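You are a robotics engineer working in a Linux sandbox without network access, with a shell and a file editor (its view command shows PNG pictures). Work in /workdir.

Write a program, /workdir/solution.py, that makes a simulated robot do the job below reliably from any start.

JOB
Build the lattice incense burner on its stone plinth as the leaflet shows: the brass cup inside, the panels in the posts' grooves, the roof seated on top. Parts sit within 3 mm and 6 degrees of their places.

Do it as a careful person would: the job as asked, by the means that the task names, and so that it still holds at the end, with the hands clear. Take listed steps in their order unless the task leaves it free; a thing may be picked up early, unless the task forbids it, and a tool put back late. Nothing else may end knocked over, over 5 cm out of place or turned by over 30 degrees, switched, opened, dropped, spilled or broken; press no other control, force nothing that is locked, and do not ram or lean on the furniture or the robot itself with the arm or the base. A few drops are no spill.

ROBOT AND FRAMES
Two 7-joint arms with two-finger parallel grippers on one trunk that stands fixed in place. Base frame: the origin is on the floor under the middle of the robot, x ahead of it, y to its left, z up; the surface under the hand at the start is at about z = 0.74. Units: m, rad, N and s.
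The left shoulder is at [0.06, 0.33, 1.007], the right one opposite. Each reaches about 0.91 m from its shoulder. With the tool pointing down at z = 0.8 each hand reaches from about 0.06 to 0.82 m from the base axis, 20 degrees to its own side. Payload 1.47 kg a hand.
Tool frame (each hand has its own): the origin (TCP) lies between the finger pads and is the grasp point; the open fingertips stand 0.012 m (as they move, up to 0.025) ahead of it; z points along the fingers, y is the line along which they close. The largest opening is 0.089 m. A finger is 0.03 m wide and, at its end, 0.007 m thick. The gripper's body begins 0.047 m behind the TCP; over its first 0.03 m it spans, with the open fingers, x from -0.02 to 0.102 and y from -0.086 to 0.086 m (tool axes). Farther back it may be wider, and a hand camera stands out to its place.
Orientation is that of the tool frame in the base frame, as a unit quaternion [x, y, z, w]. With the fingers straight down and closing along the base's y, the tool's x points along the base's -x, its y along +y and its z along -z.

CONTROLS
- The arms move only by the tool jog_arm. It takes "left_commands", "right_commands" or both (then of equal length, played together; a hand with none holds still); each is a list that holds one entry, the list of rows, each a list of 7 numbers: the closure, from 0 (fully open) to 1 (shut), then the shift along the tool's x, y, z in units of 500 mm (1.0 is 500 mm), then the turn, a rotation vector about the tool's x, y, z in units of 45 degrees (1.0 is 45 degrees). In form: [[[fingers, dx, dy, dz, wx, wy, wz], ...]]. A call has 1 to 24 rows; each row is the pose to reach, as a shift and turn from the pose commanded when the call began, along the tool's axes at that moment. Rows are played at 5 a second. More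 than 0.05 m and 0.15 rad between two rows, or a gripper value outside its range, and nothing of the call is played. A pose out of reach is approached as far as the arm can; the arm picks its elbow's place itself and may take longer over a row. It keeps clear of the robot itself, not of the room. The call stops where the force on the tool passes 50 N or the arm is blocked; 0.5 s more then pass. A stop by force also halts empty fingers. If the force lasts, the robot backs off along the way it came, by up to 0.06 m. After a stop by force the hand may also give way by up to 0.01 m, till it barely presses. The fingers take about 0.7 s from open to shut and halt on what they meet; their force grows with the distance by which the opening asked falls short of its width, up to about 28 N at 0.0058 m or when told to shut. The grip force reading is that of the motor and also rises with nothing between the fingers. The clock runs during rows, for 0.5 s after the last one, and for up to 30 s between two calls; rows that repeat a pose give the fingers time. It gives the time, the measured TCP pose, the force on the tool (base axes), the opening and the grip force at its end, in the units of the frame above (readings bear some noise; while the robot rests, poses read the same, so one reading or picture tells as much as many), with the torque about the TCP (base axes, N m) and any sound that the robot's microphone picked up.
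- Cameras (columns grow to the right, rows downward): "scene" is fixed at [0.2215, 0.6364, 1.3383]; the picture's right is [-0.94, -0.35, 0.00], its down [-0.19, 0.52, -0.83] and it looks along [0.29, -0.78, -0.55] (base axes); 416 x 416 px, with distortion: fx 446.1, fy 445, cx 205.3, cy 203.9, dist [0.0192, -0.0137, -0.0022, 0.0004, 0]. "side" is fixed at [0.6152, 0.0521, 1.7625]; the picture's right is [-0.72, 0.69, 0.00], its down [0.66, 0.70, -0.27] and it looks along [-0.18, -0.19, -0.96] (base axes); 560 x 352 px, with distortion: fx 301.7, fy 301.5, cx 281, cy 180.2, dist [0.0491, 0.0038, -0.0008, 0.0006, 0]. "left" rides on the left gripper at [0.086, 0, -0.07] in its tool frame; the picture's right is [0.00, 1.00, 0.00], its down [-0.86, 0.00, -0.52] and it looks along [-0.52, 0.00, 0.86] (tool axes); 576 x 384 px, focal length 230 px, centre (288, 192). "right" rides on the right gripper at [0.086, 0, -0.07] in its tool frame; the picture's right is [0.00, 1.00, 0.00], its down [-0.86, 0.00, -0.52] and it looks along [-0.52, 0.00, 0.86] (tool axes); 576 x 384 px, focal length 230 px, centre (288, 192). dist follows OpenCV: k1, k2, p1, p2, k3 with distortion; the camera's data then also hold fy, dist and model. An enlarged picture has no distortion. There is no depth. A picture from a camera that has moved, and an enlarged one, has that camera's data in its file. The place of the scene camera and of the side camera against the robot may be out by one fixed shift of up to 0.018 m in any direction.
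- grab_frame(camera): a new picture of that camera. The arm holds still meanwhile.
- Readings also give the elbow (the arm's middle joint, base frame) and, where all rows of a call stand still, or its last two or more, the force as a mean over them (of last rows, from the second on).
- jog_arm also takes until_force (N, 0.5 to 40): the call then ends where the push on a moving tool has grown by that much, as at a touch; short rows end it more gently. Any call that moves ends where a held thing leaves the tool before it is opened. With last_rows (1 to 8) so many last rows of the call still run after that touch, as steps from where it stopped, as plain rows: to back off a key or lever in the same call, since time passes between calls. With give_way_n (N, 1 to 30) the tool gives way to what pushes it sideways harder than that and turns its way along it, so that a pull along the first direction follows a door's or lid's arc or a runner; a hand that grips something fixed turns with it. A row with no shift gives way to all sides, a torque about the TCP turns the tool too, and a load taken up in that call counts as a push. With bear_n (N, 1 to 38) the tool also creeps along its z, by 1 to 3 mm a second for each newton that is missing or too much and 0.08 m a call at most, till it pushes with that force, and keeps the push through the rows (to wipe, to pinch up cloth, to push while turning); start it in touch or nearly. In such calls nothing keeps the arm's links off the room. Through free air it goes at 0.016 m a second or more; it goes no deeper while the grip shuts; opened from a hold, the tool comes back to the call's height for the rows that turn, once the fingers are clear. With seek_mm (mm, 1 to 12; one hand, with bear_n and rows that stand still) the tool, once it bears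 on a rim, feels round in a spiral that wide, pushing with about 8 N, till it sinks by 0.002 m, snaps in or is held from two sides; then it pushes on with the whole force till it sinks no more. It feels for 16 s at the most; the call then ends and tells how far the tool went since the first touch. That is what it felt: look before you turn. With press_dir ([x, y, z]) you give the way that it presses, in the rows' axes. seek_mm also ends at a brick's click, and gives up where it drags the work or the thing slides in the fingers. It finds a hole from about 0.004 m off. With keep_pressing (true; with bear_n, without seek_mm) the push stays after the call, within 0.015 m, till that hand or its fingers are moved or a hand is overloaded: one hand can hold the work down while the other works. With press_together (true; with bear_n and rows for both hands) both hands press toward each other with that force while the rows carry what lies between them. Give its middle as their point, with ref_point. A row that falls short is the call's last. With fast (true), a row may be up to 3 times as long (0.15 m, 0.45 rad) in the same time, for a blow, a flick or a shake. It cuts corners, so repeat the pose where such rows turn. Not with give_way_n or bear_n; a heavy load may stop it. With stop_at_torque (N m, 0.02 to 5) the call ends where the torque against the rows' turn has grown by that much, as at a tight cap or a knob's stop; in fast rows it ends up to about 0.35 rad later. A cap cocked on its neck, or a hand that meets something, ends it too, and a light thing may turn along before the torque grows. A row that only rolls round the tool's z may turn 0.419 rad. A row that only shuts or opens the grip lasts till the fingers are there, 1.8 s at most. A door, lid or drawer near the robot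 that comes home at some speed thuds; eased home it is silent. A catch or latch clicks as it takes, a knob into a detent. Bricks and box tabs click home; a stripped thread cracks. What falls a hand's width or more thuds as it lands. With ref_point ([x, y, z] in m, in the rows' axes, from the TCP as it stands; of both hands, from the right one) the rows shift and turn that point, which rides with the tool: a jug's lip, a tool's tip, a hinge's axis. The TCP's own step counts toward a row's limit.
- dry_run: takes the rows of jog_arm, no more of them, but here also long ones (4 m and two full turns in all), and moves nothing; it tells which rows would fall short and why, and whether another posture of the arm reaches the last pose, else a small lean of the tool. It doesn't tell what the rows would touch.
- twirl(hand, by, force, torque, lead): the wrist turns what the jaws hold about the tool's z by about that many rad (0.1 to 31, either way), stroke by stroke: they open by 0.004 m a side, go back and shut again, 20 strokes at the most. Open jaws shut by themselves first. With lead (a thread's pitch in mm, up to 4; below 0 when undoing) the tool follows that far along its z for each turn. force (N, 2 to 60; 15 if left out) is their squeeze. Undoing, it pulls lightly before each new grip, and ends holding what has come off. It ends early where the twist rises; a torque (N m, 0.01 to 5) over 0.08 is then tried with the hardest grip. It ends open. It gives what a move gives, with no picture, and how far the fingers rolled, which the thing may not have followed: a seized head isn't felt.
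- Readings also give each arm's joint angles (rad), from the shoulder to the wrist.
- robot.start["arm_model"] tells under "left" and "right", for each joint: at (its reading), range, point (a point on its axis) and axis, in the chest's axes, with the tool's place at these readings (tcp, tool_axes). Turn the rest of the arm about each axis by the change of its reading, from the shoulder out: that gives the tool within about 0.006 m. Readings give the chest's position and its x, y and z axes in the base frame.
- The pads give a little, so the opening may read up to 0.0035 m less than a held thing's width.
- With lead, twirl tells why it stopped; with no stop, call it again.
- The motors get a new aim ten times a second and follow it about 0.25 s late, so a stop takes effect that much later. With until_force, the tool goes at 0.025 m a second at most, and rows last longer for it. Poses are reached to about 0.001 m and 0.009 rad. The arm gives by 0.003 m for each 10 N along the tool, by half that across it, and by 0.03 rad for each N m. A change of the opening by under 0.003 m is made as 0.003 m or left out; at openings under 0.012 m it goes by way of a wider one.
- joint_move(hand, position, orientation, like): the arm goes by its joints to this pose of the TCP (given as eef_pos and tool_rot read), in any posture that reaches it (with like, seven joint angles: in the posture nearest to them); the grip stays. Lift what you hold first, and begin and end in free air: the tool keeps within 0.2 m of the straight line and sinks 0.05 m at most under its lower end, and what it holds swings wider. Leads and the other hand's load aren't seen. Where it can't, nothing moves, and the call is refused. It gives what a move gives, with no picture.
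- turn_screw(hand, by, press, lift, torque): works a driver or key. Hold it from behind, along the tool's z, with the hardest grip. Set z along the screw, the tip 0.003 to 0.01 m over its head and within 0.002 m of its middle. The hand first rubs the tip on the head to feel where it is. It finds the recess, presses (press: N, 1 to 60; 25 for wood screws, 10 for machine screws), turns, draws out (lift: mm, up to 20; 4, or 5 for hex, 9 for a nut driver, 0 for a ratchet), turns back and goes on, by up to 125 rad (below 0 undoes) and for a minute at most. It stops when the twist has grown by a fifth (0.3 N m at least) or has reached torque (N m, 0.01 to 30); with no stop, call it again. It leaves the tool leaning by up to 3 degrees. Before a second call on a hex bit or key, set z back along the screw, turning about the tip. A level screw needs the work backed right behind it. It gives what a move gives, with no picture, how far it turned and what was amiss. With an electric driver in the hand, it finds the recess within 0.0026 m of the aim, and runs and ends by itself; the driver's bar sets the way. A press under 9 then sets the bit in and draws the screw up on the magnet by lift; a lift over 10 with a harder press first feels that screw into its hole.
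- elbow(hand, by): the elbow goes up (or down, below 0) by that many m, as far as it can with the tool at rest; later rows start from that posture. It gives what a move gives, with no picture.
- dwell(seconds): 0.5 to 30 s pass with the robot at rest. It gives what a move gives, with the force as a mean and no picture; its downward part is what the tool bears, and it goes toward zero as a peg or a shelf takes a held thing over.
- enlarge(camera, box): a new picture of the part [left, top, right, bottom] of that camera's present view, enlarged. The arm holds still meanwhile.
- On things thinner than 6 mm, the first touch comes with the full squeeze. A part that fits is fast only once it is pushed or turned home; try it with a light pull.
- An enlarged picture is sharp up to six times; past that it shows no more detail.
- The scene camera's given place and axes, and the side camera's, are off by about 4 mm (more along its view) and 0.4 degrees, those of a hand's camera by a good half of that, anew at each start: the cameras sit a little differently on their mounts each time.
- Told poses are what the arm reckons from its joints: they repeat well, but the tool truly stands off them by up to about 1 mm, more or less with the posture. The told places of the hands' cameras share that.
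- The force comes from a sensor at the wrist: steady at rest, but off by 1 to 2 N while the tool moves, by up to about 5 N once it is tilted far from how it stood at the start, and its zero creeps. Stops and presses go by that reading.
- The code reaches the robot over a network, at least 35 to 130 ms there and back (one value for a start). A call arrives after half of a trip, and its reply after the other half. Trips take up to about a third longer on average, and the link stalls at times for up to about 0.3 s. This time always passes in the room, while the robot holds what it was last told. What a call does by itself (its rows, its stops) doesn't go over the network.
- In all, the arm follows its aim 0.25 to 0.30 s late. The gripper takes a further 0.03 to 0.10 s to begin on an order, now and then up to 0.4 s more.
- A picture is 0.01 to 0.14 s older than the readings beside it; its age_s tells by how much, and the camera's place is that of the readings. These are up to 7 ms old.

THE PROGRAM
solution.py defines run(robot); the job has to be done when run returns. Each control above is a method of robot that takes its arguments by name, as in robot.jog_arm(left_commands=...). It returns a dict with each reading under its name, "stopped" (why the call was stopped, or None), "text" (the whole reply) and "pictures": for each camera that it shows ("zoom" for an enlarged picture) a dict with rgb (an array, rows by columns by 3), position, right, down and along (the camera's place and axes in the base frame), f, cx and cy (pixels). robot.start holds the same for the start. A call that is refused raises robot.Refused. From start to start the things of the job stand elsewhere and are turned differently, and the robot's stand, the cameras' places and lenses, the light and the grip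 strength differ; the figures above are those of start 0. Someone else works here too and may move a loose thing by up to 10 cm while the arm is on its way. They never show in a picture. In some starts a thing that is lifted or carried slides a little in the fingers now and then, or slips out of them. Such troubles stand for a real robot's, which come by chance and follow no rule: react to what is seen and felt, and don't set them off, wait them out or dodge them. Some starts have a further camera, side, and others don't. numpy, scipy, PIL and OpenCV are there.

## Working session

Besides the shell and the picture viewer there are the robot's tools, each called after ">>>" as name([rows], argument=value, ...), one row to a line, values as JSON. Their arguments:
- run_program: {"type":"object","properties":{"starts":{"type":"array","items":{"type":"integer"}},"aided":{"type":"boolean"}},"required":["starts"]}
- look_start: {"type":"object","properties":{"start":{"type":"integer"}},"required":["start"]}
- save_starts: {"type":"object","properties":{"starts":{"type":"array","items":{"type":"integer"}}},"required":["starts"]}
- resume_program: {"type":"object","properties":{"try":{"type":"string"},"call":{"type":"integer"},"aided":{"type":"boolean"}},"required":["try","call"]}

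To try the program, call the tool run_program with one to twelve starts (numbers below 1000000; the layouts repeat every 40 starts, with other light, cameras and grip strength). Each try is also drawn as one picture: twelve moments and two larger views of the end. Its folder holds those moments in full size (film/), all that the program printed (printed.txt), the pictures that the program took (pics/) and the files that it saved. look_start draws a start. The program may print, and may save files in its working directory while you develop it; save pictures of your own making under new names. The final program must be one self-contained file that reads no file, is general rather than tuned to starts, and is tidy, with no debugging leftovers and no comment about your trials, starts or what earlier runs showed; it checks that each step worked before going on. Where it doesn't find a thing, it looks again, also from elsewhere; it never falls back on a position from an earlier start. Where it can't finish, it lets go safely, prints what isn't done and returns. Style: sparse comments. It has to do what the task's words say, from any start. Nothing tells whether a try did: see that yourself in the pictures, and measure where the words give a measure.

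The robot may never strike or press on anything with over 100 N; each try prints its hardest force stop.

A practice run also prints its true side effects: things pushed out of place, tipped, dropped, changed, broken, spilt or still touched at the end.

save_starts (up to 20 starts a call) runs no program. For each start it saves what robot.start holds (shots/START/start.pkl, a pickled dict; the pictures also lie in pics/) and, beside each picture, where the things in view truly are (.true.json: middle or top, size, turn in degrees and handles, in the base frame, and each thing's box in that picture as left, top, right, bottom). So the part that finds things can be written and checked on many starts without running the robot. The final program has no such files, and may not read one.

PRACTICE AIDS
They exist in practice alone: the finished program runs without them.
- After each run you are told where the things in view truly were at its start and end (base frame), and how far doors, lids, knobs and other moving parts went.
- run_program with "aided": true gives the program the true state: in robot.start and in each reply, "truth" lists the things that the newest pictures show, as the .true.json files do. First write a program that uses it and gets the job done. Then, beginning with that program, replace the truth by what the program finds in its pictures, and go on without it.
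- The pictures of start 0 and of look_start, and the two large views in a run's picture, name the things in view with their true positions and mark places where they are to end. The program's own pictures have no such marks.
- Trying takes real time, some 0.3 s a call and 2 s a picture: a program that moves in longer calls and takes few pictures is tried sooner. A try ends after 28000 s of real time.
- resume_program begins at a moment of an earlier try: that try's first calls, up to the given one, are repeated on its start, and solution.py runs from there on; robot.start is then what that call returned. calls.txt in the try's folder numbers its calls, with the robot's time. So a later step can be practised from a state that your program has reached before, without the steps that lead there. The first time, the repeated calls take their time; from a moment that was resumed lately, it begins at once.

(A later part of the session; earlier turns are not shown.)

```bash
cd /workdir; cat src/1_geometry.py src/2_vision.py
```

```text
"""Builds the lattice incense burner: cup, four posts, four panels, roof.

Parts are found by matching their edges in the hand cameras' pictures. A held part and the place
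it goes to are measured in the same picture, and every part is lowered by touch and then checked.
"""
import heapq
import itertools
from collections import namedtuple
from contextlib import suppress
from functools import cached_property

import cv2
import numpy as np
from numpy.linalg import inv, norm
from scipy import fft, ndimage
from scipy.spatial.transform import Rotation

PI = np.pi
MM = 1e-3
UP = np.array([0.0, 0.0, 1.0])
TABLE = 0.74
CUBE = np.array([np.roll((s, a, b), k) for k in range(3) for a in (-1, 1) for b in (-1, 1) for s in np.linspace(-1, 1, 9)])


# ---------------------------------------------------------------- geometry

def pose(p=(0, 0, 0), turn=(0, 0, 0)):
    """4x4 pose(s) from a position and a rotation vector."""
    R = Rotation.from_rotvec(turn).as_matrix()
    T = np.zeros(R.shape[:-2] + (4, 4))
    T[..., :3, :3], T[..., :3, 3], T[..., 3, 3] = R, p, 1
    return T


def upright(p, yaw=0.0):
    return pose(p, (0, 0, yaw))


def spins(T, count):
    """T turned about its own z in so many equal steps."""
    return [T @ pose(turn=(0, 0, 2 * PI * k / count)) for k in range(count)]


def apply(T, P):
    return np.asarray(P) @ np.swapaxes(T[..., :3, :3], -1, -2) + (T[:3, 3] if T.ndim == 2 else T[:, None, :3, 3])


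def raised(T, dz):
    return pose(UP * dz) @ T


def turn_of(T):
    return Rotation.from_matrix(T[:3, :3]).as_rotvec()


def yaw_of(T):
    return np.arctan2(T[1, 0], T[0, 0])


def lean_of(T):
    return np.arccos(np.clip(T[2, 2], -1, 1))


def wrap(angle, period=2 * PI):
    return (angle + period / 2) % period - period / 2


class Shape:
    """Points along the edges of a rigid thing, their directions, and boxes that fill it."""

    def __init__(self, points=(), tangents=(), frames=(), halves=()):
        self.points = np.reshape(points, (-1, 3))
        self.tangents = np.reshape(tangents, (-1, 3))
        self.frames = np.reshape(frames, (-1, 4, 4))
        self.halves = np.reshape(halves, (-1, 3))

    def __add__(self, other):
        return Shape(*(np.concatenate(pair) for pair in zip(vars(self).values(), vars(other).values())))

    def at(self, T):
        return Shape(apply(T, self.points), self.tangents @ T[:3, :3].T, T @ self.frames, self.halves)

    def solid(self):
        return Shape(frames=self.frames, halves=self.halves)

    def hull(self):
        """Points along the edges of the boxes."""
        return apply(self.frames, CUBE * self.halves[:, None]).reshape(-1, 3)

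    def middle(self):
        hull = self.hull()
        return (hull.min(0) + hull.max(0)) / 2

    def entry(self, points, eye):
        """After what share of its length each ray from the eye to a point meets a box."""
        back = inv(self.frames)
        start = apply(back, [eye])
        ray = apply(back, points) - start
        ray[np.abs(ray) < 1e-9] = 1e-9
        half = self.halves[:, None] - 0.15 * MM
        a, b = (-half - start) / ray, (half - start) / ray
        enter, leave = np.minimum(a, b).max(2), np.maximum(a, b).min(2)
        return np.where((enter < leave) & (leave > 0), enter, np.inf).min(0, initial=np.inf)

    def distances(self, points):
        outside = np.abs(apply(inv(self.frames), points)) - self.halves[:, None]
        return norm(np.maximum(outside, 0), axis=2).min(0, initial=1.0)

    def near(self, other, reach):
        close = other.distances(self.frames[:, :3, 3]) < norm(self.halves, axis=1) + reach
        return Shape(frames=self.frames[close], halves=self.halves[close])

    def gap(self, other, enough=0.035):
        """Distance to the other shape, if it is less than enough."""
        a = self.near(other, enough)
        b = other.near(a, enough)
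        return min(a.distances(b.hull()).min(initial=enough), b.distances(a.hull()).min(initial=enough))


def join(shapes):
    return sum(shapes, Shape())


def line(a, b, gap=2.0, trim=1.0):
    a, b = np.array(a, float), np.array(b, float)
    length = norm(b - a)
    count = max(1, int(length / gap))
    along = trim + (np.arange(count) + 0.5) / count * (length - 2 * trim)
    return Shape((a + np.outer(along, (b - a) / length)) * MM, np.tile((b - a) / length, (count, 1)))


def outline(corners, z, gap=2.0):
    return join(line((*a, z), (*b, z), gap) for a, b in zip(corners, [*corners[1:], corners[0]]))


def rectangle(hx, hy, x=0, y=0):
    return [(x + hx, y + hy), (x - hx, y + hy), (x - hx, y - hy), (x + hx, y - hy)]


def circle(radius, z, count=48):
    a = np.arange(count) * 2 * PI / count
    return Shape(np.c_[radius * np.cos(a), radius * np.sin(a), np.full(count, z)] * MM, np.c_[-np.sin(a), np.cos(a), 0 * a])


def box(xs, ys, zs):
    spans = np.array([xs, ys, zs]) * MM
    return Shape(frames=pose(spans.mean(1)), halves=np.ptp(spans, axis=1) / 2)


def block(hx, hy, z0, z1):
    return box((-hx, hx), (-hy, hy), (z0, z1))


def prism(corners, height, gap):
    uprights = join(line((*c, 0), (*c, height), 4) for c in corners if np.abs(c).max() == np.abs(corners).max())
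    return outline(corners, height, gap) + outline(corners, 0, gap) + uprights


def strips(faces, y, xs, height):
    """Points up both margins of each face, by face and margin, across and along."""
    x, z = np.meshgrid(xs, np.arange(3, height - 2.9, 0.5), indexing='ij')
    return np.array([apply(T, np.dstack([s * x, 0 * x + y, z]) * MM) for T in spins(pose(), faces) for s in (-1, 1)])


# Sizes in mm; each origin is the middle of the underside. A post's grooves face its +x and +y.
POST = block(10, 10, 0, 102) + prism([(10, 10), (3, 10), (3, 5), (-3, 5), (-3, 10), (-10, 10), (-10, -10),
                                      (10, -10), (10, -3), (5, -3), (5, 3), (10, 3)], 102, 1.0)
PANEL = (block(36.5, 2.5, 0, 83) + prism(rectangle(36.5, 2.5), 83, 2.5)
         + join(line((x, -2.5, z), (x, 2.5, z), 0.6) for x in (-36.5, 36.5) for z in (0, 83)))
CUP = (circle(20, 24) + circle(18.4, 24) + circle(20, 0, 24)
       + join(block(19, 5, 0, 23).at(upright((0, 0, 0), k * PI / 6)) for k in range(6)))
ROOF = (join(outline(rectangle(h, h), z, 4) + block(h, h, 0, z) for h, z in ((62, 13), (44, 20), (26, 27)))
        + outline(rectangle(62, 62), 0, 6) + block(12, 12, 27, 59))
CORNERS = [(1, 1), (1, -1), (-1, -1), (-1, 1)]
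PLINTH = (block(64, 64, 0, 27) + outline(rectangle(64, 64), 27.5, 5) + circle(21.5, 27.5, 24)
          + join(outline(rectangle(10.5, 10.5, 42 * i, 42 * j), 27) for i, j in CORNERS))
POST_HOLDER = block(125, 22, 0, 20) + outline(rectangle(125, 22), 20, 5)
PANEL_HOLDER = block(88, 47, 0, 26) + outline(rectangle(88, 47), 26, 5)
LEAFLET = (box((0, 6), (-210, 210), (0, 328)) + line((0, -210, 0), (0, 210, 0), 8)
           + join(line((0, y, 0), (0, y, 200), 6) for y in (-210, 210))).at(pose(turn=(0, 0.63, 0)))
TABLETOP = block(2000, 2000, -50, 0)
POST_SLOTS = [upright((x * MM, 0, 6 * MM)) for x in (-97.5, -32.5, 32.5, 97.5)]
PANEL_SLOTS = [upright((x * MM, 0, 6 * MM), PI / 2) for x in (-66, -22, 22, 66)]

# Where the parts belong, in the plinth's frame.
CUP_SEAT = upright((0, 0, 22 * MM))
POST_SEATS = [upright(np.array([42 * i, 42 * j, 10]) * MM, np.arctan2(-j, -i) - PI / 4) for i, j in CORNERS]
PANEL_SEATS = [upright((0, 0, 0), -k * PI / 2) @ upright((42 * MM, 0, 28 * MM), PI / 2) for k in range(4)]
ROOF_SEAT = upright((0, 0, 106 * MM))

# The hand, in its tool frame.
CAMERA = pose((0.0856, 0, -0.07), (0, -0.5438, 0)) @ upright((0, 0, 0), PI / 2)
OPEN = 0.0888
FINGER_EDGES = [[line((x0, s * y0, z0), (x1, s * y1, z1), 0.9, 0) for x0, y0, z0, x1, y1, z1 in (
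    (-10, 44.4, 10.65, 10, 44.4, 10.71), (-13.35, 44.12, -12, -13.35, 44.12, 7),
    (18.09, 50.22, -3, 18.09, 50.2, 8), (9.03, 57.99, -20, 9.03, 57.93, -9))] for s in (-1, 1)]


def fingertip(opening):
    """How far the fingertips stand ahead of the TCP."""
    return np.sqrt(0.057 ** 2 - (opening / 2 - 0.006) ** 2) - 0.031


def hand(opening):
    w, tip = opening / 2 / MM, fingertip(opening) / MM
    links = ((15.5, w, w + 6.5, tip - 41, tip), (9, w, w + 13, tip - 45, tip - 6), (15, min(w + 2, 14), w + 20, -50, tip - 36),
             (7, w + 13, w + 32, tip - 60, tip - 42), (7, w + 30, w + 50, tip - 90, tip - 55))
    return (join(box((-x, x), (s * y0, s * y1), zs) for x, y0, y1, *zs in links for s in (-1, 1))
            + box((-24, 31), (-53, 53), (-100, -45)))


HOUSING = (box((-39, 39), (-55, 55), (-205, -85)) + box((-56, -30), (-17, 17), (-119, -80)) + box((28, 85), (-8, 8), (-128, -84))
           + box((68, 112), (-19, 19), (-104, -56)) + block(120, 120, -300, -205))


# ---------------------------------------------------------------- vision

def ridges(image):
    """Edge field: its angle is twice that of the edge's normal, its length goes to 1 with contrast."""
    log = np.log(image + 25)
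    gradient = cv2.Sobel(log, -1, 1, 0, scale=1 / 8) + 1j * cv2.Sobel(log, -1, 0, 1, scale=1 / 8)
    doubled = (gradient ** 2).sum(2)
    return (doubled / (np.abs(doubled) + 0.06 ** 2)).astype(np.complex64)


def sample(image, uv, border=cv2.BORDER_REPLICATE):
    uv = uv.astype(np.float32)
    return cv2.remap(image, uv[..., 0], uv[..., 1], cv2.INTER_LINEAR, borderMode=border)


class View:
    def __init__(self, picture, mount, opening, side):
        self.side, told = side, pose(picture['position'])
        told[:3, :3] = Rotation.from_matrix(np.array([picture[k] for k in ('right', 'down', 'along')]).T).as_matrix()
        self.tool = told @ inv(CAMERA)
        self.camera = told @ mount
        self.hand = hand(opening).at(self.tool)
        self.f, self.centre = picture['f'], np.array([picture['cx'], picture['cy']]) - 0.5
        self.image = cv2.GaussianBlur(picture['rgb'].astype(np.float32), (0, 0), 0.7)
        self.size = np.array(self.image.shape[1::-1])

    def project(self, points):
        local = apply(inv(self.camera), points)
        return self.centre + self.f * local[..., :2] / np.maximum(local[..., 2:], 0.01)

    def depth(self, points):
        return (points - self.camera[:3, 3]) @ self.camera[:3, 2]

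    def directions(self, points, tangents):
        uv = self.project(points)
        step = self.project(points + 0.1 * MM * tangents) - uv
        return uv, step / (norm(step, axis=-1, keepdims=True) + 1e-12)

    def pixel(self, points):
        """Metres per pixel at these points."""
        return np.median(np.abs(self.depth(points))) / self.f

    def sees(self, points, solids=Shape()):
        uv = self.project(points)
        seen = ((uv > 4) & (uv < self.size - 5)).all(1)
        seen[seen] = (self.hand + solids).entry(points[seen], self.camera[:3, 3]) > 1
        return seen

    def edges(self, points, tangents, reach):
        """The strongest edge within reach pixels of each point: place, normal and weight."""
        uv, along = self.directions(points, tangents)
        normal = along[:, ::-1] * [1, -1]
        steps = np.arange(-reach - 1, reach + 1.01, 0.5)
        profile = np.mean([sample(self.image, (uv + k * along)[:, None] + steps[:, None] * normal[:, None])
                           for k in (-1.5, 0, 1.5)], axis=0)
        slope, steps = norm(profile[:, 2:] - profile[:, :-2], axis=2), steps[1:-1]
        peak = np.clip(slope.argmax(1), 1, len(steps) - 2)
        a, b, c = (slope[np.arange(len(uv)), peak + k] for k in (-1, 0, 1))
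        found = (b >= a) & (b >= c)
        offset = steps[peak] + found * 0.25 * (a - c) / np.minimum(a - 2 * b + c, -1e-6)
        return uv + offset[:, None] * normal, normal, found * b ** 2 / (b ** 2 + 25)


def visible(views, shape, T, solids):
    placed = shape.at(T)
    masks = [(view, view.sees(placed.points, placed + solids)) for view in views]
    return [(view, shape.points[seen], shape.tangents[seen]) for view, seen in masks if seen.sum() > 5]


def matcher(views, shape, T, solids, pixel, most=400):
    """A measure of poses near T: how well the edges that are in sight match the pictures, -1 to 1."""
    parts = []
    for view, points, tangents in visible(views, shape, T, solids):
        scale = min(1.0, view.pixel(apply(T, points)) / pixel)
        field = ridges(cv2.resize(view.image, None, fx=scale, fy=scale, interpolation=cv2.INTER_AREA))
        stride = 1 + len(points) // most
        parts.append((view, points[::stride], tangents[::stride], scale, np.dstack([field.real, field.imag]), len(points)))

    def measure(poses):
        total = np.zeros(len(poses))
        for view, points, tangents, scale, field, count in parts:
            uv, along = view.directions(apply(poses, points), tangents @ poses[:, :3, :3].swapaxes(1, 2))
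            e, (u, v) = sample(field, (uv + 0.5) * scale - 0.5), np.moveaxis(along, 2, 0)
            total -= (e[..., 0] * (u * u - v * v) + e[..., 1] * 2 * u * v).mean(1) * count
        return total / max(sum(part[-1] for part in parts), 25)

    return lambda poses: np.concatenate([measure(poses[k:k + 2000]) for k in range(0, len(poses), 2000)])


def levers(offsets):
    """How far points move for each unit of the three shifts and the three turns."""
    return np.array([1, 1, 1] + [np.percentile(norm(np.delete(offsets, k, 1), axis=1), 80) for k in range(3)])


def search(views, shape, T, spans, solids=Shape(), frame=None, step=1.5 * MM):
    """The best pose on a grid round T; spans are three shifts and three turns in frame's axes."""
    frame = T if frame is None else frame
    counts = np.ceil(spans * levers(apply(inv(frame) @ T, shape.points)) / step).astype(int)
    grid = np.stack(np.meshgrid(*(np.linspace(-s, s, 1 + 2 * n) for s, n in zip(spans, counts))), -1).reshape(-1, 6)
    candidates = frame @ pose(grid[:, :3], grid[:, 3:]) @ inv(frame) @ T
    return candidates[matcher(views, shape, T, solids, step * 0.6, 120)(candidates).argmax()]


def solve(residuals, weights, x, sigmas):
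    """Robust least squares with a prior round zero; residuals are in units of their noise."""
    for _ in range(4):
        r = residuals(x)
        J = np.array([(residuals(x + 1e-6 * e) - r) / 1e-6 for e in np.eye(len(x))]).T
        w = weights / (1 + r ** 2)
        x = x - np.linalg.solve(J.T @ (J * w[:, None]) + np.diag(sigmas ** -2), J.T @ (w * r) + x / sigmas ** 2)
    return x


def fit(views, shape, T, sigmas, solids=Shape(), frame=None):
    """Refines T on the edges; sigmas say how far it may be off. Returns the pose and how well it matches."""
    frame = T if frame is None else frame
    sigmas, x = np.array(sigmas) + 1e-5, np.zeros(6)

    def moved(x):
        return frame @ pose(x[:3], x[3:]) @ inv(frame) @ T

    for reach in (1.8 * MM, 1.0 * MM, 0.6 * MM):
        now, found = moved(x), []
        for view, points, tangents in visible(views, shape, now, solids):
            pixel = view.pixel(apply(now, points))
            uv, normal, weight = view.edges(apply(now, points), tangents @ now[:3, :3].T, max(1.5, round(reach / pixel)))
            # Errors are shared along an edge, so a picture counts as a few points only.
            found.append((view, points, max(0.5, 0.35 * reach / pixel), uv, normal, weight * min(1, 24 / len(points))))
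        if not found:
            return T, 0.0

        def residuals(x):
            M = moved(x)
            return np.concatenate([((view.project(apply(M, points)) - uv) * normal).sum(1) / noise
                                   for view, points, noise, uv, normal, _ in found])

        x = solve(residuals, np.concatenate([f[-1] for f in found]), x, sigmas)
    return moved(x), matcher(views, shape, moved(x), solids, 0.6 * MM)(moved(x)[None])[0]


def sweep(views, shape, period, centre, radius, count=6):
    """Likely poses of a thing that stands on the table, from its level edges, best first."""
    cell, n = 1.5 * MM, 8 * int(radius / (6 * MM) + 1)
    corner = np.array(centre[:2]) - cell * (n - 2) / 2
    xy = corner + cell * (np.stack(np.meshgrid(np.arange(n), np.arange(n)), -1) - 0.5)
    level = (shape.tangents[:, 2] == 0) & (shape.points[:, 2] > 0.01) & (shape.entry(shape.points, UP * 100) > 1)
    heights = np.round(shape.points[:, 2] / MM + 0.25)
    layers = []
    for z in np.unique(heights[level]):
        plane = np.dstack([xy, np.full((n, n), TABLE + z * MM)])
        total, weight = 0, 0
        for view in views:
            seen = view.sees(plane[4::8, 4::8].reshape(-1, 3)).reshape(n // 8, -1).astype(np.float32)
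            seen = cv2.resize(cv2.erode(seen, None), (n // 2, n // 2))
            field = ridges(sample(view.image, view.project(plane)))
            total, weight = total + seen * field.reshape(n // 2, 2, -1, 2).mean((1, 3)), weight + seen
        layers.append((level & (heights == z), fft.fft2(total / np.maximum(weight, min(2, len(views))))))
    yaws = np.arange(0, period, 3.5 * MM / norm(shape.points[:, :2], axis=1).max())
    best, best_yaw = np.full((n // 2, n // 2), -np.inf), np.zeros((n // 2, n // 2))
    for yaw in yaws:
        turned, spectrum = shape.at(upright((0, 0, 0), yaw)), 0
        for chosen, field in layers:
            kernel = np.zeros_like(field)
            u, v = np.round(turned.points[chosen, :2] / (2 * cell)).astype(int).T % (n // 2)
            np.add.at(kernel, (v, u), -(turned.tangents[chosen, :2] @ [1, 1j]) ** 2)
            spectrum = spectrum + field * fft.fft2(kernel).conj()
        score = fft.ifft2(spectrum).real
        best_yaw[score > best] = yaw
        best = np.maximum(best, score)
    poses = []
    for _ in range(count):
        v, u = np.unravel_index(best.argmax(), best.shape)
        poses.append(upright((*(corner + 2 * cell * np.array([u, v])), TABLE), best_yaw[v, u]))
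        best[max(v - 8, 0):v + 9, max(u - 8, 0):u + 9] = -np.inf
    return poses


def find_standing(views, shape, period, centre, radius, test=lambda T: True):
    """The pose of a thing that stands on the table and repeats after that turn, and how well it matches."""
    fits, turning = [], period > 0.1
    for T in filter(test, sweep(views, shape, period, centre, radius)):
        T = search(views, shape, T, (3 * MM, 3 * MM, 0, 0, 0, 0.03 * turning))
        fits.append(fit(views, shape, T, (3 * MM, 3 * MM, 0, 0, 0, 0.05 * turning)))
    return max(fits, key=lambda found: found[1], default=(None, 0.0))


def colour(views, points):
    """Mean colour at these points, scaled to a sum of one."""
    seen = [sample(view.image, view.project(points[view.sees(points)])[None])[0] for view in views if view.sees(points).any()]
    mean = np.concatenate(seen).mean(0) + 1 if seen else np.ones(3)
    return mean / mean.sum()


def upturned(views, T, solids):
    """Whether the cup lies the other way round than T has it: its bottom is evenly shaded, its inside is not."""
    disc, votes = join(circle(radius, 0, 16) for radius in (4, 8, 12, 15.5)).points, 0
    ramp = np.c_[disc[:, :2], np.ones(len(disc))]
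    for view, (z, mouth) in itertools.product(views, ((24 * MM, True), (0, False))):
        points, ray = apply(T, disc + z * UP), apply(inv(T), view.camera[:3, 3]) - z * UP
        if view.sees(points, CUP.at(T) + solids).all() and abs(ray[2]) > 0.3 * norm(ray):
            shade = np.log(sample(view.image, view.project(points)[None])[0, :, 1] + 8)
            even = np.std(shade - ramp @ np.linalg.lstsq(ramp, shade, rcond=None)[0]) < 0.06
            votes += 1 if even == mouth else -1
    return votes > 0


def grain(views, margins, T, solids):
    """The wood's tone along the margins, without its slow changes; zero where they are out of sight."""
    points, total, weight = apply(T, margins.reshape(-1, 3)), 0, 0
    for view in views:
        uv = view.project(points).reshape(*margins.shape[:3], 2)
        across, along = uv[:, -1] - uv[:, 0], np.gradient(uv[:, 0], axis=1)
        seen = ndimage.minimum_filter1d(view.sees(points, solids).reshape(margins.shape[:3]).all(1), 7)
        area = seen * np.abs(across[..., 0] * along[..., 1] - across[..., 1] * along[..., 0])
        tone = (np.log(sample(view.image, uv.reshape(1, -1, 2))[0] + 8) @ [0.6, -0.5, -0.5]).reshape(margins.shape[:3]).mean(1)
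        slow = ndimage.gaussian_filter1d(tone * seen, 12) / (ndimage.gaussian_filter1d(1.0 * seen, 12) + 1e-9)
        total, weight = total + np.clip(tone - slow, -0.04, 0.04) * area ** 2, weight + area ** 2
    return total / (weight + 1)


def likeness(a, b):
    return (a * b).sum() / np.sqrt(((a * (b != 0)) ** 2).sum() * ((b * (a != 0)) ** 2).sum() + 1e-6)


class Colours:
    """The colours of things, learnt from pictures in which their places are known. The first thing is the table."""

    def __init__(self, views, things):
        layouts = [self.layout(view, things)[0] for view in views]
        self.casts = {side: np.median(np.concatenate([self.logs(view)[owner == 0] for view, owner in zip(views, layouts)
                                                      if view.side == side]), axis=0) for side in ('left', 'right')}
        counts = {thing.name: np.zeros((64, 64, 20)) for thing in things}
        for view, owner in zip(views, layouts):
            for k, thing in enumerate(things):
                inside = ndimage.binary_erosion(owner == k)
                # A part that has fallen may catch more light than it did standing.
                for gain, weight in ((1, 1), (1.5, 0.4), (2.2, 0.2))[:3 if thing.kind else 1]:
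                    np.add.at(counts[thing.name], tuple(b[inside] for b in self.bins(view, gain)), weight)
        self.palettes = {name: ndimage.gaussian_filter(count / (count.sum() + 1), 1.8) for name, count in counts.items()}

    @staticmethod
    def logs(view, gain=1):
        return np.log(np.minimum(view.image[::2, ::2] * gain, 255) + 8)

    def bins(self, view, gain=1):
        red, green, blue = np.moveaxis(self.logs(view, gain) - self.casts[view.side], 2, 0)
        scales = (25 * (red - green + 0.6), 63), (25 * (blue - green + 2), 63), (4 * (red + green + blue + 8) / 3, 19)
        return tuple(np.clip(value, 0, top).astype(int) for value, top in scales)

    @staticmethod
    def layout(view, things):
        """For every other pixel: which of the things it should show, if any, and at what depth."""
        rows, columns = view.image[::2, ::2].shape[:2]
        plane = (2 * np.dstack(np.indices((rows, columns))[::-1]).reshape(-1, 2) - view.centre) / view.f
        rays = apply(view.camera, np.c_[plane, np.ones(len(plane))])
        depths = [solid.entry(rays, view.camera[:3, 3]) for solid in [thing.placed() for thing in things] + [view.hand]]
        depths = np.reshape(depths + [np.full(len(rays), 9)], (-1, rows, columns))
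        return depths.argmin(0), depths.min(0)

    def clue(self, views, things, name, hidden=0.0):
        """A measure of points, -1 to 1: how much more they look like the named thing than like what is known."""
        maps = []
        for view in views:
            bins, (owner, depth) = self.bins(view), self.layout(view, things)
            own = self.palettes[name][bins]
            known = np.max([self.palettes[thing.name][bins] * ndimage.binary_dilation(owner == k, iterations=2)
                            for k, thing in enumerate(things)], axis=0)
            maps.append(np.dstack([(own - known) / (own + known + 2e-5), depth]).astype(np.float32))

        def measure(points):
            total = 0
            for view, layers in zip(views, maps):
                found = sample(layers, view.project(points) / 2, cv2.BORDER_CONSTANT)
                total = total + np.where(view.depth(points) < found[..., 1] + MM, found[..., 0], hidden)
            return total / len(views)

        return measure


def climb(measure, poses, shape, step, rounds, random):
    """Improves each pose by ever smaller random steps; returns them best first."""
    middle = shape.middle()
    for scale in np.geomspace(step, step / 8, rounds):
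        steps = random.normal(size=(48, 6)) * random.integers(0, 2, (48, 6)) * scale / levers(shape.points - middle)
        steps[0] = 0
        candidates = poses[:, None] @ pose(middle) @ pose(steps[:, :3], steps[:, 3:]) @ pose(-middle)
        values = measure(candidates.reshape(-1, 4, 4)).reshape(len(poses), -1)
        poses = candidates[np.arange(len(poses)), values.argmax(1)]
    return poses[np.argsort(-values.max(1))]


def find_pose(views, shape, clue, spot, solids, last):
    """The pose of a thing that lies anyhow near the spot, how well its edges match, and how well its colour does."""
    random, middle = np.random.default_rng(0), shape.middle()
    inside = apply(shape.frames, random.uniform(-1, 1, (60 // len(shape.frames), 3)) * shape.halves[:, None]).reshape(-1, 3)

    def filled(poses):
        return clue(apply(poses, inside)).mean(1)

    def fitted(T):
        T, match = fit(views, shape, T, (2 * MM,) * 3 + (0.05,) * 3, solids, T @ pose(middle))
        return T, match, filled(T[None])[0]

    def refined(T):
        edges = matcher(views, shape, T, solids, 1.2 * MM, 80)
        return fitted(climb(lambda poses: edges(poses) + filled(poses), T[None], shape, 4 * MM, 16, random)[0])

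    def ranked(finds):
        return sorted(finds, key=lambda found: -found[1] - found[2] - 0.05 * found[0][2, 2])

    starts = [*sweep(views, shape, PI, spot, 0.14, 2), last]
    for attempt in range(4):
        anyhow = pose(spot + random.normal(0, 0.02, (4000, 3)), Rotation.random(4000, attempt).as_rotvec()) @ pose(-middle)
        anyhow = climb(filled, anyhow[np.argsort(-filled(anyhow))[:24]], shape, 0.012, 20, random)
        finds = ranked(map(refined, [*anyhow[:12], *starts]))
        best = ranked(finds[:1] + [refined(found[0]) for found in finds[:4]])[0]
        if best[1] > 0.55 and best[2] > 0:
            break
        starts, spot = best[:1], apply(best[0], middle)
    turns = np.r_[np.eye(3), -np.eye(3), 2 * np.eye(3)] * PI / 2
    return ranked([best] + [fitted(best[0] @ pose(middle, turn) @ pose(-middle)) for turn in turns])[0]
```

```bash
cd /workdir; cat src/3_arm.py src/4_parts.py src/5_motion.py
```

```text
# ---------------------------------------------------------------- arms

class Trouble(Exception):
    """A step did not work; the message says which."""


def pointing(p, heading, tilt):
    """Tool pose with the camera toward heading and the fingers tilted that way from straight down."""
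    return upright(p, heading) @ pose(turn=(0, -tilt, 0)) @ np.diag([1.0, -1, -1, 1])


def heading_of(T):
    return np.arctan2(T[0, 1], -T[1, 1])


class Arm:
    STRETCH = 0.64
    TWIST = 2.5
    POSTURE = [-1.4, 0.5, 0.8, 1.9, -0.3, 1.2, -0.5]

    def __init__(self, robot, side):
        self.robot, self.side, self.sign = robot, side, 1 if side == 'left' else -1
        self.shoulder = np.array(robot.start['chest position']) + [0.06, 0.33 * self.sign, 0]
        self.rest = pointing((0.48, 0.62 * self.sign, 1.08), 0, 0.3)
        self.mount, self.misfit, self.unwound, self.closure = np.eye(4), np.inf, False, 0.0
        self.read(robot.start)
        self.aim, self.settled = self.tool, 1

    def call(self, control, **arguments):
        try:
            return getattr(self.robot, control)(**arguments)
        except self.robot.Refused as refusal:
            raise Trouble(f'{control} was refused: {refusal}') from None

    def read(self, reply):
        self.tool = pose(reply[self.side + '_eef_pos'], Rotation.from_quat(reply[self.side + '_tool_rot']).as_rotvec())
        self.opening = reply[self.side + '_opening']
        self.joints = reply[self.side + '_joint angles']

    def bearing(self, p):
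        return np.arctan2(*(p - self.shoulder)[1::-1])

    def twist(self, T):
        return wrap(heading_of(T) - self.bearing(T[:3, 3]))

    def stretch(self, T):
        """Distance from the shoulder to the wrist's middle."""
        d = T[:3, 3] - 0.247 * T[:3, 2] - self.shoulder
        along = d @ T[:3, 2]
        return np.hypot(along, norm(d - along * T[:3, 2]) - 0.076)

    def strain(self, T, lift=0.0):
        """How awkward it is to be at T and up to lift above it."""
        tilt, slope = np.arctan2(T[2, 0], -T[2, 2]), T[2, 1]
        if not -0.75 < tilt < 1.1 or abs(slope) > 0.93:
            return np.inf
        stretch, twist = max(self.stretch(T), self.stretch(raised(T, lift))), self.twist(T)
        if not 0.2 < stretch < self.STRETCH or abs(twist) > self.TWIST:
            return np.inf
        return 0.04 * twist ** 2 + 4 * max(0, stretch - 0.6, 0.36 - stretch) + (stretch + abs(tilt - 0.1) + tilt ** 2 + slope ** 2) / 2

    def within_reach(self, T):
        inward = upright((0, 0, 0), self.bearing(T[:3, 3]))[:3, 0] * -0.005
        for _ in range(40):
            if self.stretch(T) <= self.STRETCH:
                break
            T = pose(inward) @ T
        return T

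    def over(self, point, distance, tilt=0.5, heading=None):
        """Tool pose that has the camera look at the point."""
        T = pointing(point, self.bearing(point) if heading is None else heading, tilt)
        return self.within_reach(T @ pose(-CAMERA[:3, 3] - distance * CAMERA[:3, 2]))

    def way(self, start, goal, step):
        """Poses from start to goal; the hand turns the way that its last joint allows."""
        twist = self.twist(start)
        if abs(twist) > self.TWIST + 0.1 and twist * self.sign * self.joints[6] < 0:
            twist -= 2 * PI * np.sign(twist)
        first, last = self.bearing(start[:3, 3]) + twist, self.bearing(goal[:3, 3]) + self.twist(goal)
        a, b = upright((0, 0, 0), -first) @ start, upright((0, 0, 0), -last) @ goal
        lean, shift = turn_of(b @ inv(a)), goal[:3, 3] - start[:3, 3]
        count = int(max(norm(shift) / step, (abs(last - first) + norm(lean)) / min(0.14, 5 * step))) + 1
        poses = [upright((0, 0, 0), first + s * (last - first)) @ pose(turn=s * lean) @ a for s in np.arange(1, count + 1) / count]
        for k, T in enumerate(poses):
            T[:3, 3] = start[:3, 3] + (k + 1) / count * shift
        return poses

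    def commands(self, poses):
        steps = inv(self.aim) @ np.array(poses)
        rows = [[self.closure, *(T[:3, 3] / 0.5).tolist(), *(turn_of(T) / (PI / 4)).tolist()] for T in steps]
        return {self.side + '_commands': [rows]}

    def can_follow(self, route):
        """Whether the joints, as they stand, let the tool pass through all these poses."""
        poses = []
        for a, b in zip([self.aim, *route], route):
            leg = self.way(a, b, 0.1)
            poses += leg[::-1 - (len(leg) - 1) // (24 // len(route))][::-1]
        return 'short' not in self.call('dry_run', **self.commands(poses))['text']

    def wound(self):
        return self.joints[5] < 0 or abs(self.joints[4]) > 2

    def unwind(self):
        """Goes to the rest pose in the posture that leaves every joint room."""
        turn = Rotation.from_matrix(self.rest[:3, :3]).as_quat()
        with suppress(Trouble):
            self.read(self.call('joint_move', hand=self.side, position=self.rest[:3, 3].tolist(), orientation=turn.tolist(), like=self.POSTURE))
        self.aim, self.settled, self.unwound = self.tool, 1, True

    def play(self, poses, **options):
        """Plays the poses as rows. Returns why it stopped early, or None."""
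        for k in range(0, len(poses), 24):
            reply = self.call('jog_arm', **self.commands(poses[k:k + 24]), **options)
            self.read(reply)
            self.aim, self.unwound = poses[k:k + 24][-1], False
            if reply['stopped']:
                self.aim, self.settled = self.tool, 1
                return reply['stopped']
        return None

    def move(self, goal, step=0.04, touch=None):
        """Moves in a line; with touch (N) it returns whether it met something."""
        poses = self.way(self.aim, goal, step)
        if touch:
            return bool(self.play(poses, until_force=touch))
        stopped = self.play(poses + poses[-1:])
        if stopped:
            raise Trouble(f'the {self.side} arm {stopped}')
        # Rows count from the commanded pose, which can't be read: it is averaged from the measured ones.
        error = inv(self.aim) @ self.tool
        if norm(error[:3, 3]) > 0.015 or norm(turn_of(error)) > 0.1:
            self.aim, self.settled = self.tool, 1
            raise Trouble(f'the {self.side} arm fell short')
        self.settled = 1 if norm(error[:3, 3]) > 3 * MM else min(self.settled + 1, 4)
        self.aim = self.aim @ pose(error[:3, 3] / self.settled, turn_of(error) / self.settled)
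        return False

    def grip(self, opening):
        closure = float(np.clip(1 - opening / OPEN, 0, 1))
        if closure != self.closure:
            self.closure = closure
            self.play([self.aim] * 3)

    def look(self, points=None, margin=0.012):
        """A picture, enlarged to the points and a margin round them."""
        if points is None:
            picture = self.call('grab_frame', camera=self.side)['pictures'][self.side]
        else:
            local = apply(inv(self.tool @ CAMERA), points)
            depth = np.maximum(local[:, 2:], 0.02)
            low, high = (230 * (local[:, :2] - margin) / depth).min(0), (230 * (local[:, :2] + margin) / depth).max(0)
            size = np.array([3, 2]) * int(np.clip(((high - low) / [3, 2]).max(), 32, 190))
            corner = np.clip([288, 192] + (low + high - size) / 2, 0, [576, 384] - size).astype(int)
            picture = self.call('enlarge', camera=self.side, box=[*corner.tolist(), *(corner + size).tolist()])['pictures']['zoom']
        view = View(picture, self.mount, self.opening, self.side)
        self.tool = view.tool
        return view

    def calibrate(self):
        """Finds how the camera truly sits, from the outlines of the open fingers; misfit is in pixels."""
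        views = [self.look(apply(self.tool, [(0, 0.047 * s, 0)]), 0.02) for s in (-1, 1)]
        for view in views:
            view.camera, view.hand = CAMERA, Shape()
        fingers = join(itertools.chain(*FINGER_EDGES))
        rough = search(views, fingers, pose(), (6 * MM, 6 * MM, 10 * MM, 0, 0, 0), frame=CAMERA, step=0.5 * MM)
        x = np.r_[-rough[:3, 3] @ CAMERA[:3, :3], np.zeros(4)]

        def pixels(view, points, x):
            view.camera = CAMERA @ pose(x[:3], x[3:6])
            return view.project(points)

        for reach in (8, 5, 3, 3):
            found = []
            for view, edges, s in zip(views, FINGER_EDGES, (-1, 1)):
                for edge in edges:
                    outward = pixels(view, edge.points, x) - view.project(np.array([(0.005, 0.047 * s, 0)]))
                    uv, normal, weight = view.edges(edge.points, edge.tangents, reach)
                    found.append((view, edge.points, uv, normal, np.sign((outward * normal).sum(1)), weight))

            # The last unknown is how much wider than they are the fingers appear.
            def misses(x):
                return [((pixels(view, points, x) - uv) * normal).sum(1) + x[6] * side for view, points, uv, normal, side, _ in found]

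            x = solve(lambda x: np.concatenate(misses(x)) / (0.15 * reach), np.concatenate([f[-1] for f in found]), x,
                      np.array([9 * MM] * 3 + [0.011] * 3 + [1.5]))
        misfit = max(np.median(np.abs(miss)) for miss in misses(x))
        if misfit < self.misfit:
            self.mount, self.misfit = pose(x[:3], x[3:6]), misfit


# ---------------------------------------------------------------- the parts

# The tool's pose on the part, the part's width there, the opening on the way in, how much speaks
# against this grip, and how far short of its seat the part has to be let go.
Grip = namedtuple('Grip', 'T width gape cost short')
Plan = namedtuple('Plan', 'arm grip goal')


def grips(sides, width, gape, spots, cost=0.0, short=0, frame=pose()):
    """Grips from so many sides; a spot is the tool's tilt and its fingertips' x and z in the frame. Lengths in mm."""
    back = pose(-fingertip(width * MM) * UP)
    tools = [frame @ pointing((x * MM, 0, z * MM), 0, tilt) @ back for tilt, x, z in spots]
    return [Grip(side @ T, width * MM, gape * MM, cost, short * MM) for side in spins(pose(), sides) for T in tools]


def from_above(z):
    tilts = (-0.45, -0.3, -0.15, 0, *np.arange(0.1, 0.85, 0.07))
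    return [(t, 24 * np.sin(t), z + 17 * abs(np.sin(t))) for t in tilts]


def slantwise(x, *zs):
    """Spots for a part that lies flat: the pads' lowest corner reaches x past its middle plane."""
    return [(s * t, s * (x - 15.5 * abs(np.cos(t))), z - 15.5 * np.sin(t))
            for s in (-1, 1) for t in (*np.arange(0.5, 1.25, 0.1), PI / 2) for z in zs]


def all_round(*zs):
    return [(t, 6 * np.sin(t), z - 6 * np.cos(t)) for t in np.arange(-3, 3.2, 0.2) for z in zs]


def grounded(shape, T):
    return raised(T, TABLE - shape.at(T).hull()[:, 2].min())


class Kind:
    """A kind of part.

    It fits its seats in so many turns and has the same outline after each of its flips. It must rise by lift to
    come free, is set in by depth, and is felt to catch at the force touch. Its spare grips serve only to bring it
    to one of its rests on the table.
    """

    def __init__(self, name, shape, seats, turns, lift, depth, touch, grips, spare, rests, faces=4, flips=(),
                 margins=None):
        self.name, self.shape, self.seats, self.turns = name, shape, seats, turns
        self.lift, self.depth, self.touch = lift * MM, depth * MM, touch
        self.grips, self.margins, self.round, self.middle = grips, margins, shape is CUP, shape.middle()
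        self.flips = [pose(self.middle, turn) @ pose(-self.middle) for turn in [(0, 0, 0), *flips]]
        self.spare = [grip._replace(T=flip @ grip.T) for flip in self.flips for grip in (*grips, *spare)]
        self.rests = [[grounded(shape, T @ pose(-self.middle))
                       for T in spins(pose(turn=turn), faces if any(turn) else 1)] for turn in rests]


STANDING, FLAT = (0, 0, 0), (PI / 2, 0, 0)
ACROSS = pose(turn=UP * PI / 2)
LENGTHWISE = pose(41.5 * MM * UP, FLAT) @ pose(turn=(0, PI / 2, 0))
PANEL_GRIPS = (
    grips(2, 5, 22, from_above(38)) + grips(2, 5, 22, from_above(46), 0.1)
    + [grip for x, short in ((0, 0), (-21, 35), (21, 35)) for grip in
       grips(2, 5, 16, [(t, x + 6 * np.sin(t), 64) for t in np.arange(-0.7, 1.15, 0.15)], 1 + short / 30, short)]
    + [grip for short in (20, 30, 45) for grip in
       grips(2, 73, 88.8, slantwise(1.8, 74), 2 + short / 100, short, ACROSS)])
PANEL_SPARES = (
    grips(2, 5, 16, [(s * t, -s * 18, z) for s in (-1, 1) for t in np.arange(0.5, 1.6, 0.15) for z in (44, 52, 60, 68)], 3)
    + grips(2, 73, 88.8, slantwise(1.8, 62, 50), 3, frame=ACROSS)
    + grips(2, 83, 88.8, slantwise(1.8, 14, 26), 4, frame=LENGTHWISE))
ROOF_SPARES = [
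    grip for turn, reach in ((0, 48.5), (PI / 4, 67)) for s in (-1, 1) for grip in
    grips(4, 13, 29, [(0, 0, reach)], 0.5 + turn, 0, upright(6.5 * MM * UP, turn) @ pose(turn=(s * PI / 2, 0, 0)))]
KINDS = cup, post, panel, roof = (
    Kind('cup', CUP, [CUP_SEAT], turns=12, lift=15, depth=6, touch=6, grips=grips(12, 40, 62, from_above(8)),
         spare=grips(12, 40, 56, all_round(5, 19), 0.5), rests=(STANDING, FLAT)),
    Kind('post', POST, POST_SEATS, turns=1, lift=22, depth=18, touch=6, grips=grips(4, 20, 42, from_above(66)),
         spare=grips(4, 20, 32, slantwise(8, 93, 77, 62), 0.5) + grips(4, 20, 27, slantwise(-2, 93, 77, 62), 1.2),
         rests=(STANDING, FLAT), flips=[np.array([1, 1, 0]) * PI / 2 ** 0.5],
         margins=strips(4, 10, (5.5, 6.5, 7.5), 102)),
    Kind('panel', PANEL, PANEL_SEATS, turns=2, lift=28, depth=84, touch=3, grips=PANEL_GRIPS, spare=PANEL_SPARES,
         rests=(FLAT, STANDING, (0, PI / 2, 0)), faces=2, flips=[(PI, 0, 0)],
         margins=strips(2, 2.5, (27, 29, 31, 33), 83)),
    Kind('roof', ROOF, [ROOF_SEAT], turns=4, lift=15, depth=6, touch=6, grips=grips(8, 24, 52, from_above(30)),
         spare=ROOF_SPARES, rests=(STANDING, (0.62, 0, 0))))
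RACKS = (('post holder', POST_HOLDER, post, POST_SLOTS, block(10, 10, 0, 102) + prism(rectangle(10, 10), 102, 1.5)),
         ('panel holder', PANEL_HOLDER, panel, PANEL_SLOTS, PANEL))


class Thing:
    """Something on the table. A part's base is the holder or the plinth that it stands in."""

    def __init__(self, name, shape, T, kind=None, base=None):
        self.name, self.shape, self.T, self.kind, self.base = name, shape, T, kind, base
        self.seat, self.grain = None, None
        self.tries, self.past_grips, self.past_places = 0, [], []

    def placed(self):
        return self.shape.at(self.T)

    def middle(self):
        return apply(self.T, self.shape.middle())

    def settle(self, T):
        """Takes the pose, made level and put on the table where it nearly is so."""
        if self.kind.round:
            T = T @ pose(turn=np.arctan2(T[2, 1], T[2, 0]) * UP)
        middle, axis = apply(T, self.kind.middle), max(np.r_[T[:3, :3].T, -T[:3, :3].T], key=lambda a: a[2])
        if axis[2] > np.cos(0.05):
            T = pose(middle, np.cross(axis, UP)) @ pose(-middle) @ T
        low = grounded(self.shape, T)
        self.T = low if T[2, 3] - low[2, 3] < 3 * MM else T


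class Load:
    """A part in an arm's fingers; T is its pose in the tool frame."""

    def __init__(self, arm, part, grip):
        self.arm, self.part, self.grip = arm, part, grip
        # The pads centre and square the part; along them it stays as it stood.
        stood = inv(arm.tool) @ part.T
        self.T = pose(turn=(0, turn_of(stood @ grip.T)[1], 0)) @ inv(grip.T)
        self.T[:3, 3] = stood[:3, 3] * [1, 0, 1]

    def pose(self):
        return self.arm.tool @ self.T

    def placed(self):
        return self.part.shape.at(self.pose())

    def snug(self):
        return abs(self.arm.opening - self.grip.width) < 3 * MM


class Scene:
    """What stands where, and what a hand holds."""

    def __init__(self):
        self.table = Thing('table', TABLETOP, pose(TABLE * UP))
        self.things, self.parts, self.holders = [], [], []
        self.plinth = self.area = self.load = None

    def known(self, *without):
        return [thing for thing in self.things if thing not in without and not (self.load and thing is self.load.part)]

    def solids(self, *without):
        return join(thing.placed() for thing in self.known(*without)).solid()

    def obstacles(self, *without):
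        return self.solids(*without) + TABLETOP.at(raised(self.table.T, -1.5 * MM))

    def members(self, base):
        return [part for part in self.parts if part.base is base]

    def loose(self):
        return [part for part in self.parts if part.base is not self.plinth]

    def loaded(self, base):
        """The base with the parts that stand in it, in its own frame."""
        return base.shape + join(part.shape.at(inv(base.T) @ part.T) for part in self.members(base))

    def burner(self):
        return self.loaded(self.plinth).at(self.plinth.T)

    def shift(self, base, T):
        for part in self.members(base):
            part.T = T @ inv(base.T) @ part.T
        base.T = T

    def room(self, T, opening, obstacles):
        """Distance from a hand at T, and from what is held, to the obstacles."""
        held = self.load.part.shape.at(self.load.T).solid() if self.load else Shape()
        return (hand(opening) + HOUSING + held).at(T).gap(obstacles)

    def fault(self, part):
        """How far a part is off its seat, as a share of what is allowed."""
        off, middle = inv(self.plinth.T @ part.seat) @ part.T, part.kind.middle
        turn = 0 if part.kind.round else wrap(yaw_of(off), 2 * PI / part.kind.turns)
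        return max(norm(apply(off, middle) - middle) / (3 * MM), np.hypot(lean_of(off), turn) / np.radians(6))

    def mouth(self, kind, seat):
        """The seat in the base frame, moved to where the tops of the posts round it stand."""
        T = self.plinth.T @ seat
        near = [part for part in self.members(self.plinth) if part.kind is post and norm((part.T - T)[:2, 3]) < 0.07]
        if kind not in (panel, roof) or not near:
            return T
        meant = np.array([apply(self.plinth.T @ part.seat, 2 * post.middle)[:2] @ [1, 1j] for part in near])
        tops = np.array([apply(part.T, 2 * post.middle)[:2] @ [1, 1j] for part in near])
        shift, turn = (tops - meant).mean(), np.angle(((tops - tops.mean()) * (meant - meant.mean()).conj()).sum())
        return pose((shift.real, shift.imag, 0)) @ T @ upright((0, 0, 0), turn)

    def free_places(self, part, rests):
        """Poses for the part on the emptiest patches of the table within the kit's bounds."""
        axes = [np.arange(low + 0.03, high - 0.03, 0.01) for low, high in zip(*self.area)]
        xy, chosen = np.stack(np.meshgrid(*axes), -1).reshape(-1, 2), []
        free = self.solids().distances(np.c_[xy, np.full(len(xy), TABLE + 0.01)])
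        while len(chosen) < 8 and free.max() > norm(part.shape.at(rests[0]).hull()[:, :2], axis=1).max() + 0.015:
            chosen.append(xy[free.argmax()])
            free[norm(xy - chosen[-1], axis=1) < 0.08] = 0
        return [T @ rest for p in chosen for T in spins(pose((*p, 0)), 12) for rest in rests]


# ---------------------------------------------------------------- moving about

def apart(one, other):
    """Whether two hands at these poses are well clear of each other."""
    return min(norm(apply(one, -a * UP) - apply(other, -b * UP)) for a in (0, 0.25) for b in (0, 0.25)) > 0.2


class Motion:
    """Moves the two arms clear of the things and of each other."""

    def __init__(self, robot, scene):
        self.arms, self.scene = [Arm(robot, 'left'), Arm(robot, 'right')], scene

    def other(self, arm):
        return self.arms[arm is self.arms[0]]

    def nearest(self, point):
        return min(self.arms, key=lambda arm: norm(point - arm.shoulder))

    def lookout(self, arm):
        """From where this hand watches the burner, slantwise to both of its sides."""
        heading = arm.sign * np.radians(115)
        return pointing(apply(upright(self.scene.plinth.T[:3, 3], heading), (0.31, 0, 0.26)), heading, -0.5)

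    def watching(self, arm):
        return self.scene.plinth is not None and norm(arm.aim - self.lookout(arm)) < 0.03

    def make_room(self, arm, goal):
        """Sends the other arm to rest, unless it watches from where it is not in the way."""
        other = self.other(arm)
        if self.watching(other) and arm.sign * (goal - self.scene.plinth.T)[1, 3] > -0.06 and apart(other.aim, goal):
            return
        if norm(other.aim - other.rest) > 0.05:
            self.go(other, other.rest)

    def travel(self, arm, goal, opening=None):
        self.make_room(arm, goal)
        self.go(arm, goal, opening)

    def go(self, arm, goal, opening=None):
        """Goes to the goal over whatever is in the way."""
        room, obstacles, start = self.scene.room, self.scene.obstacles(), arm.aim
        width = arm.opening if opening is None else opening
        wide, step = (0.027, 0.03) if self.scene.load else (0.02, 0.04)
        at_goal = room(goal, width, obstacles)
        tight = min(wide, 0.9 * room(start, arm.opening, obstacles), 0.9 * at_goal)
        for z in np.arange(min(start[2, 3], goal[2, 3], 1.1), 1.12, 0.01):
            route = [start, *(arm.within_reach(raised(T, max(0, z - T[2, 3]))) for T in (start, goal)), goal]
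            if all(room(T, width, obstacles) > (tight if min(norm(T - start), norm(T - goal)) < 0.02 else wide)
                   for T in arm.way(route[1], route[2], 0.015)):
                break
        for a, b in zip(route, route[1:]):
            if norm(b - a) > 1e-4 and arm.move(b, step, touch=8 if b is goal and at_goal < 0.025 else None):
                arm.move(a)
                raise Trouble(f'the {arm.side} hand met something')
            if opening is not None:
                arm.grip(opening)

    def park(self, arm):
        """Lifts an empty hand well clear and takes it to its rest, in the roomy posture."""
        high = raised(arm.aim, max(0, 1.0 - arm.aim[2, 3]))
        try:
            arm.move(arm.within_reach(high))
            self.go(arm, arm.rest, OPEN)
        except Trouble:
            if arm.tool[2, 3] < 0.95:
                arm.move(arm.within_reach(pointing(high[:3, 3], heading_of(high), 0.2)), touch=8)
            if arm.tool[2, 3] < 0.95:
                raise
        arm.unwind()

    def able(self, arm, route):
        """Whether the arm's joints allow the route, if need be after a change of its posture."""
        if not arm.unwound and (arm.wound() or not arm.can_follow(route)):
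            self.park(arm)
        return not arm.unwound or arm.can_follow(route)
```

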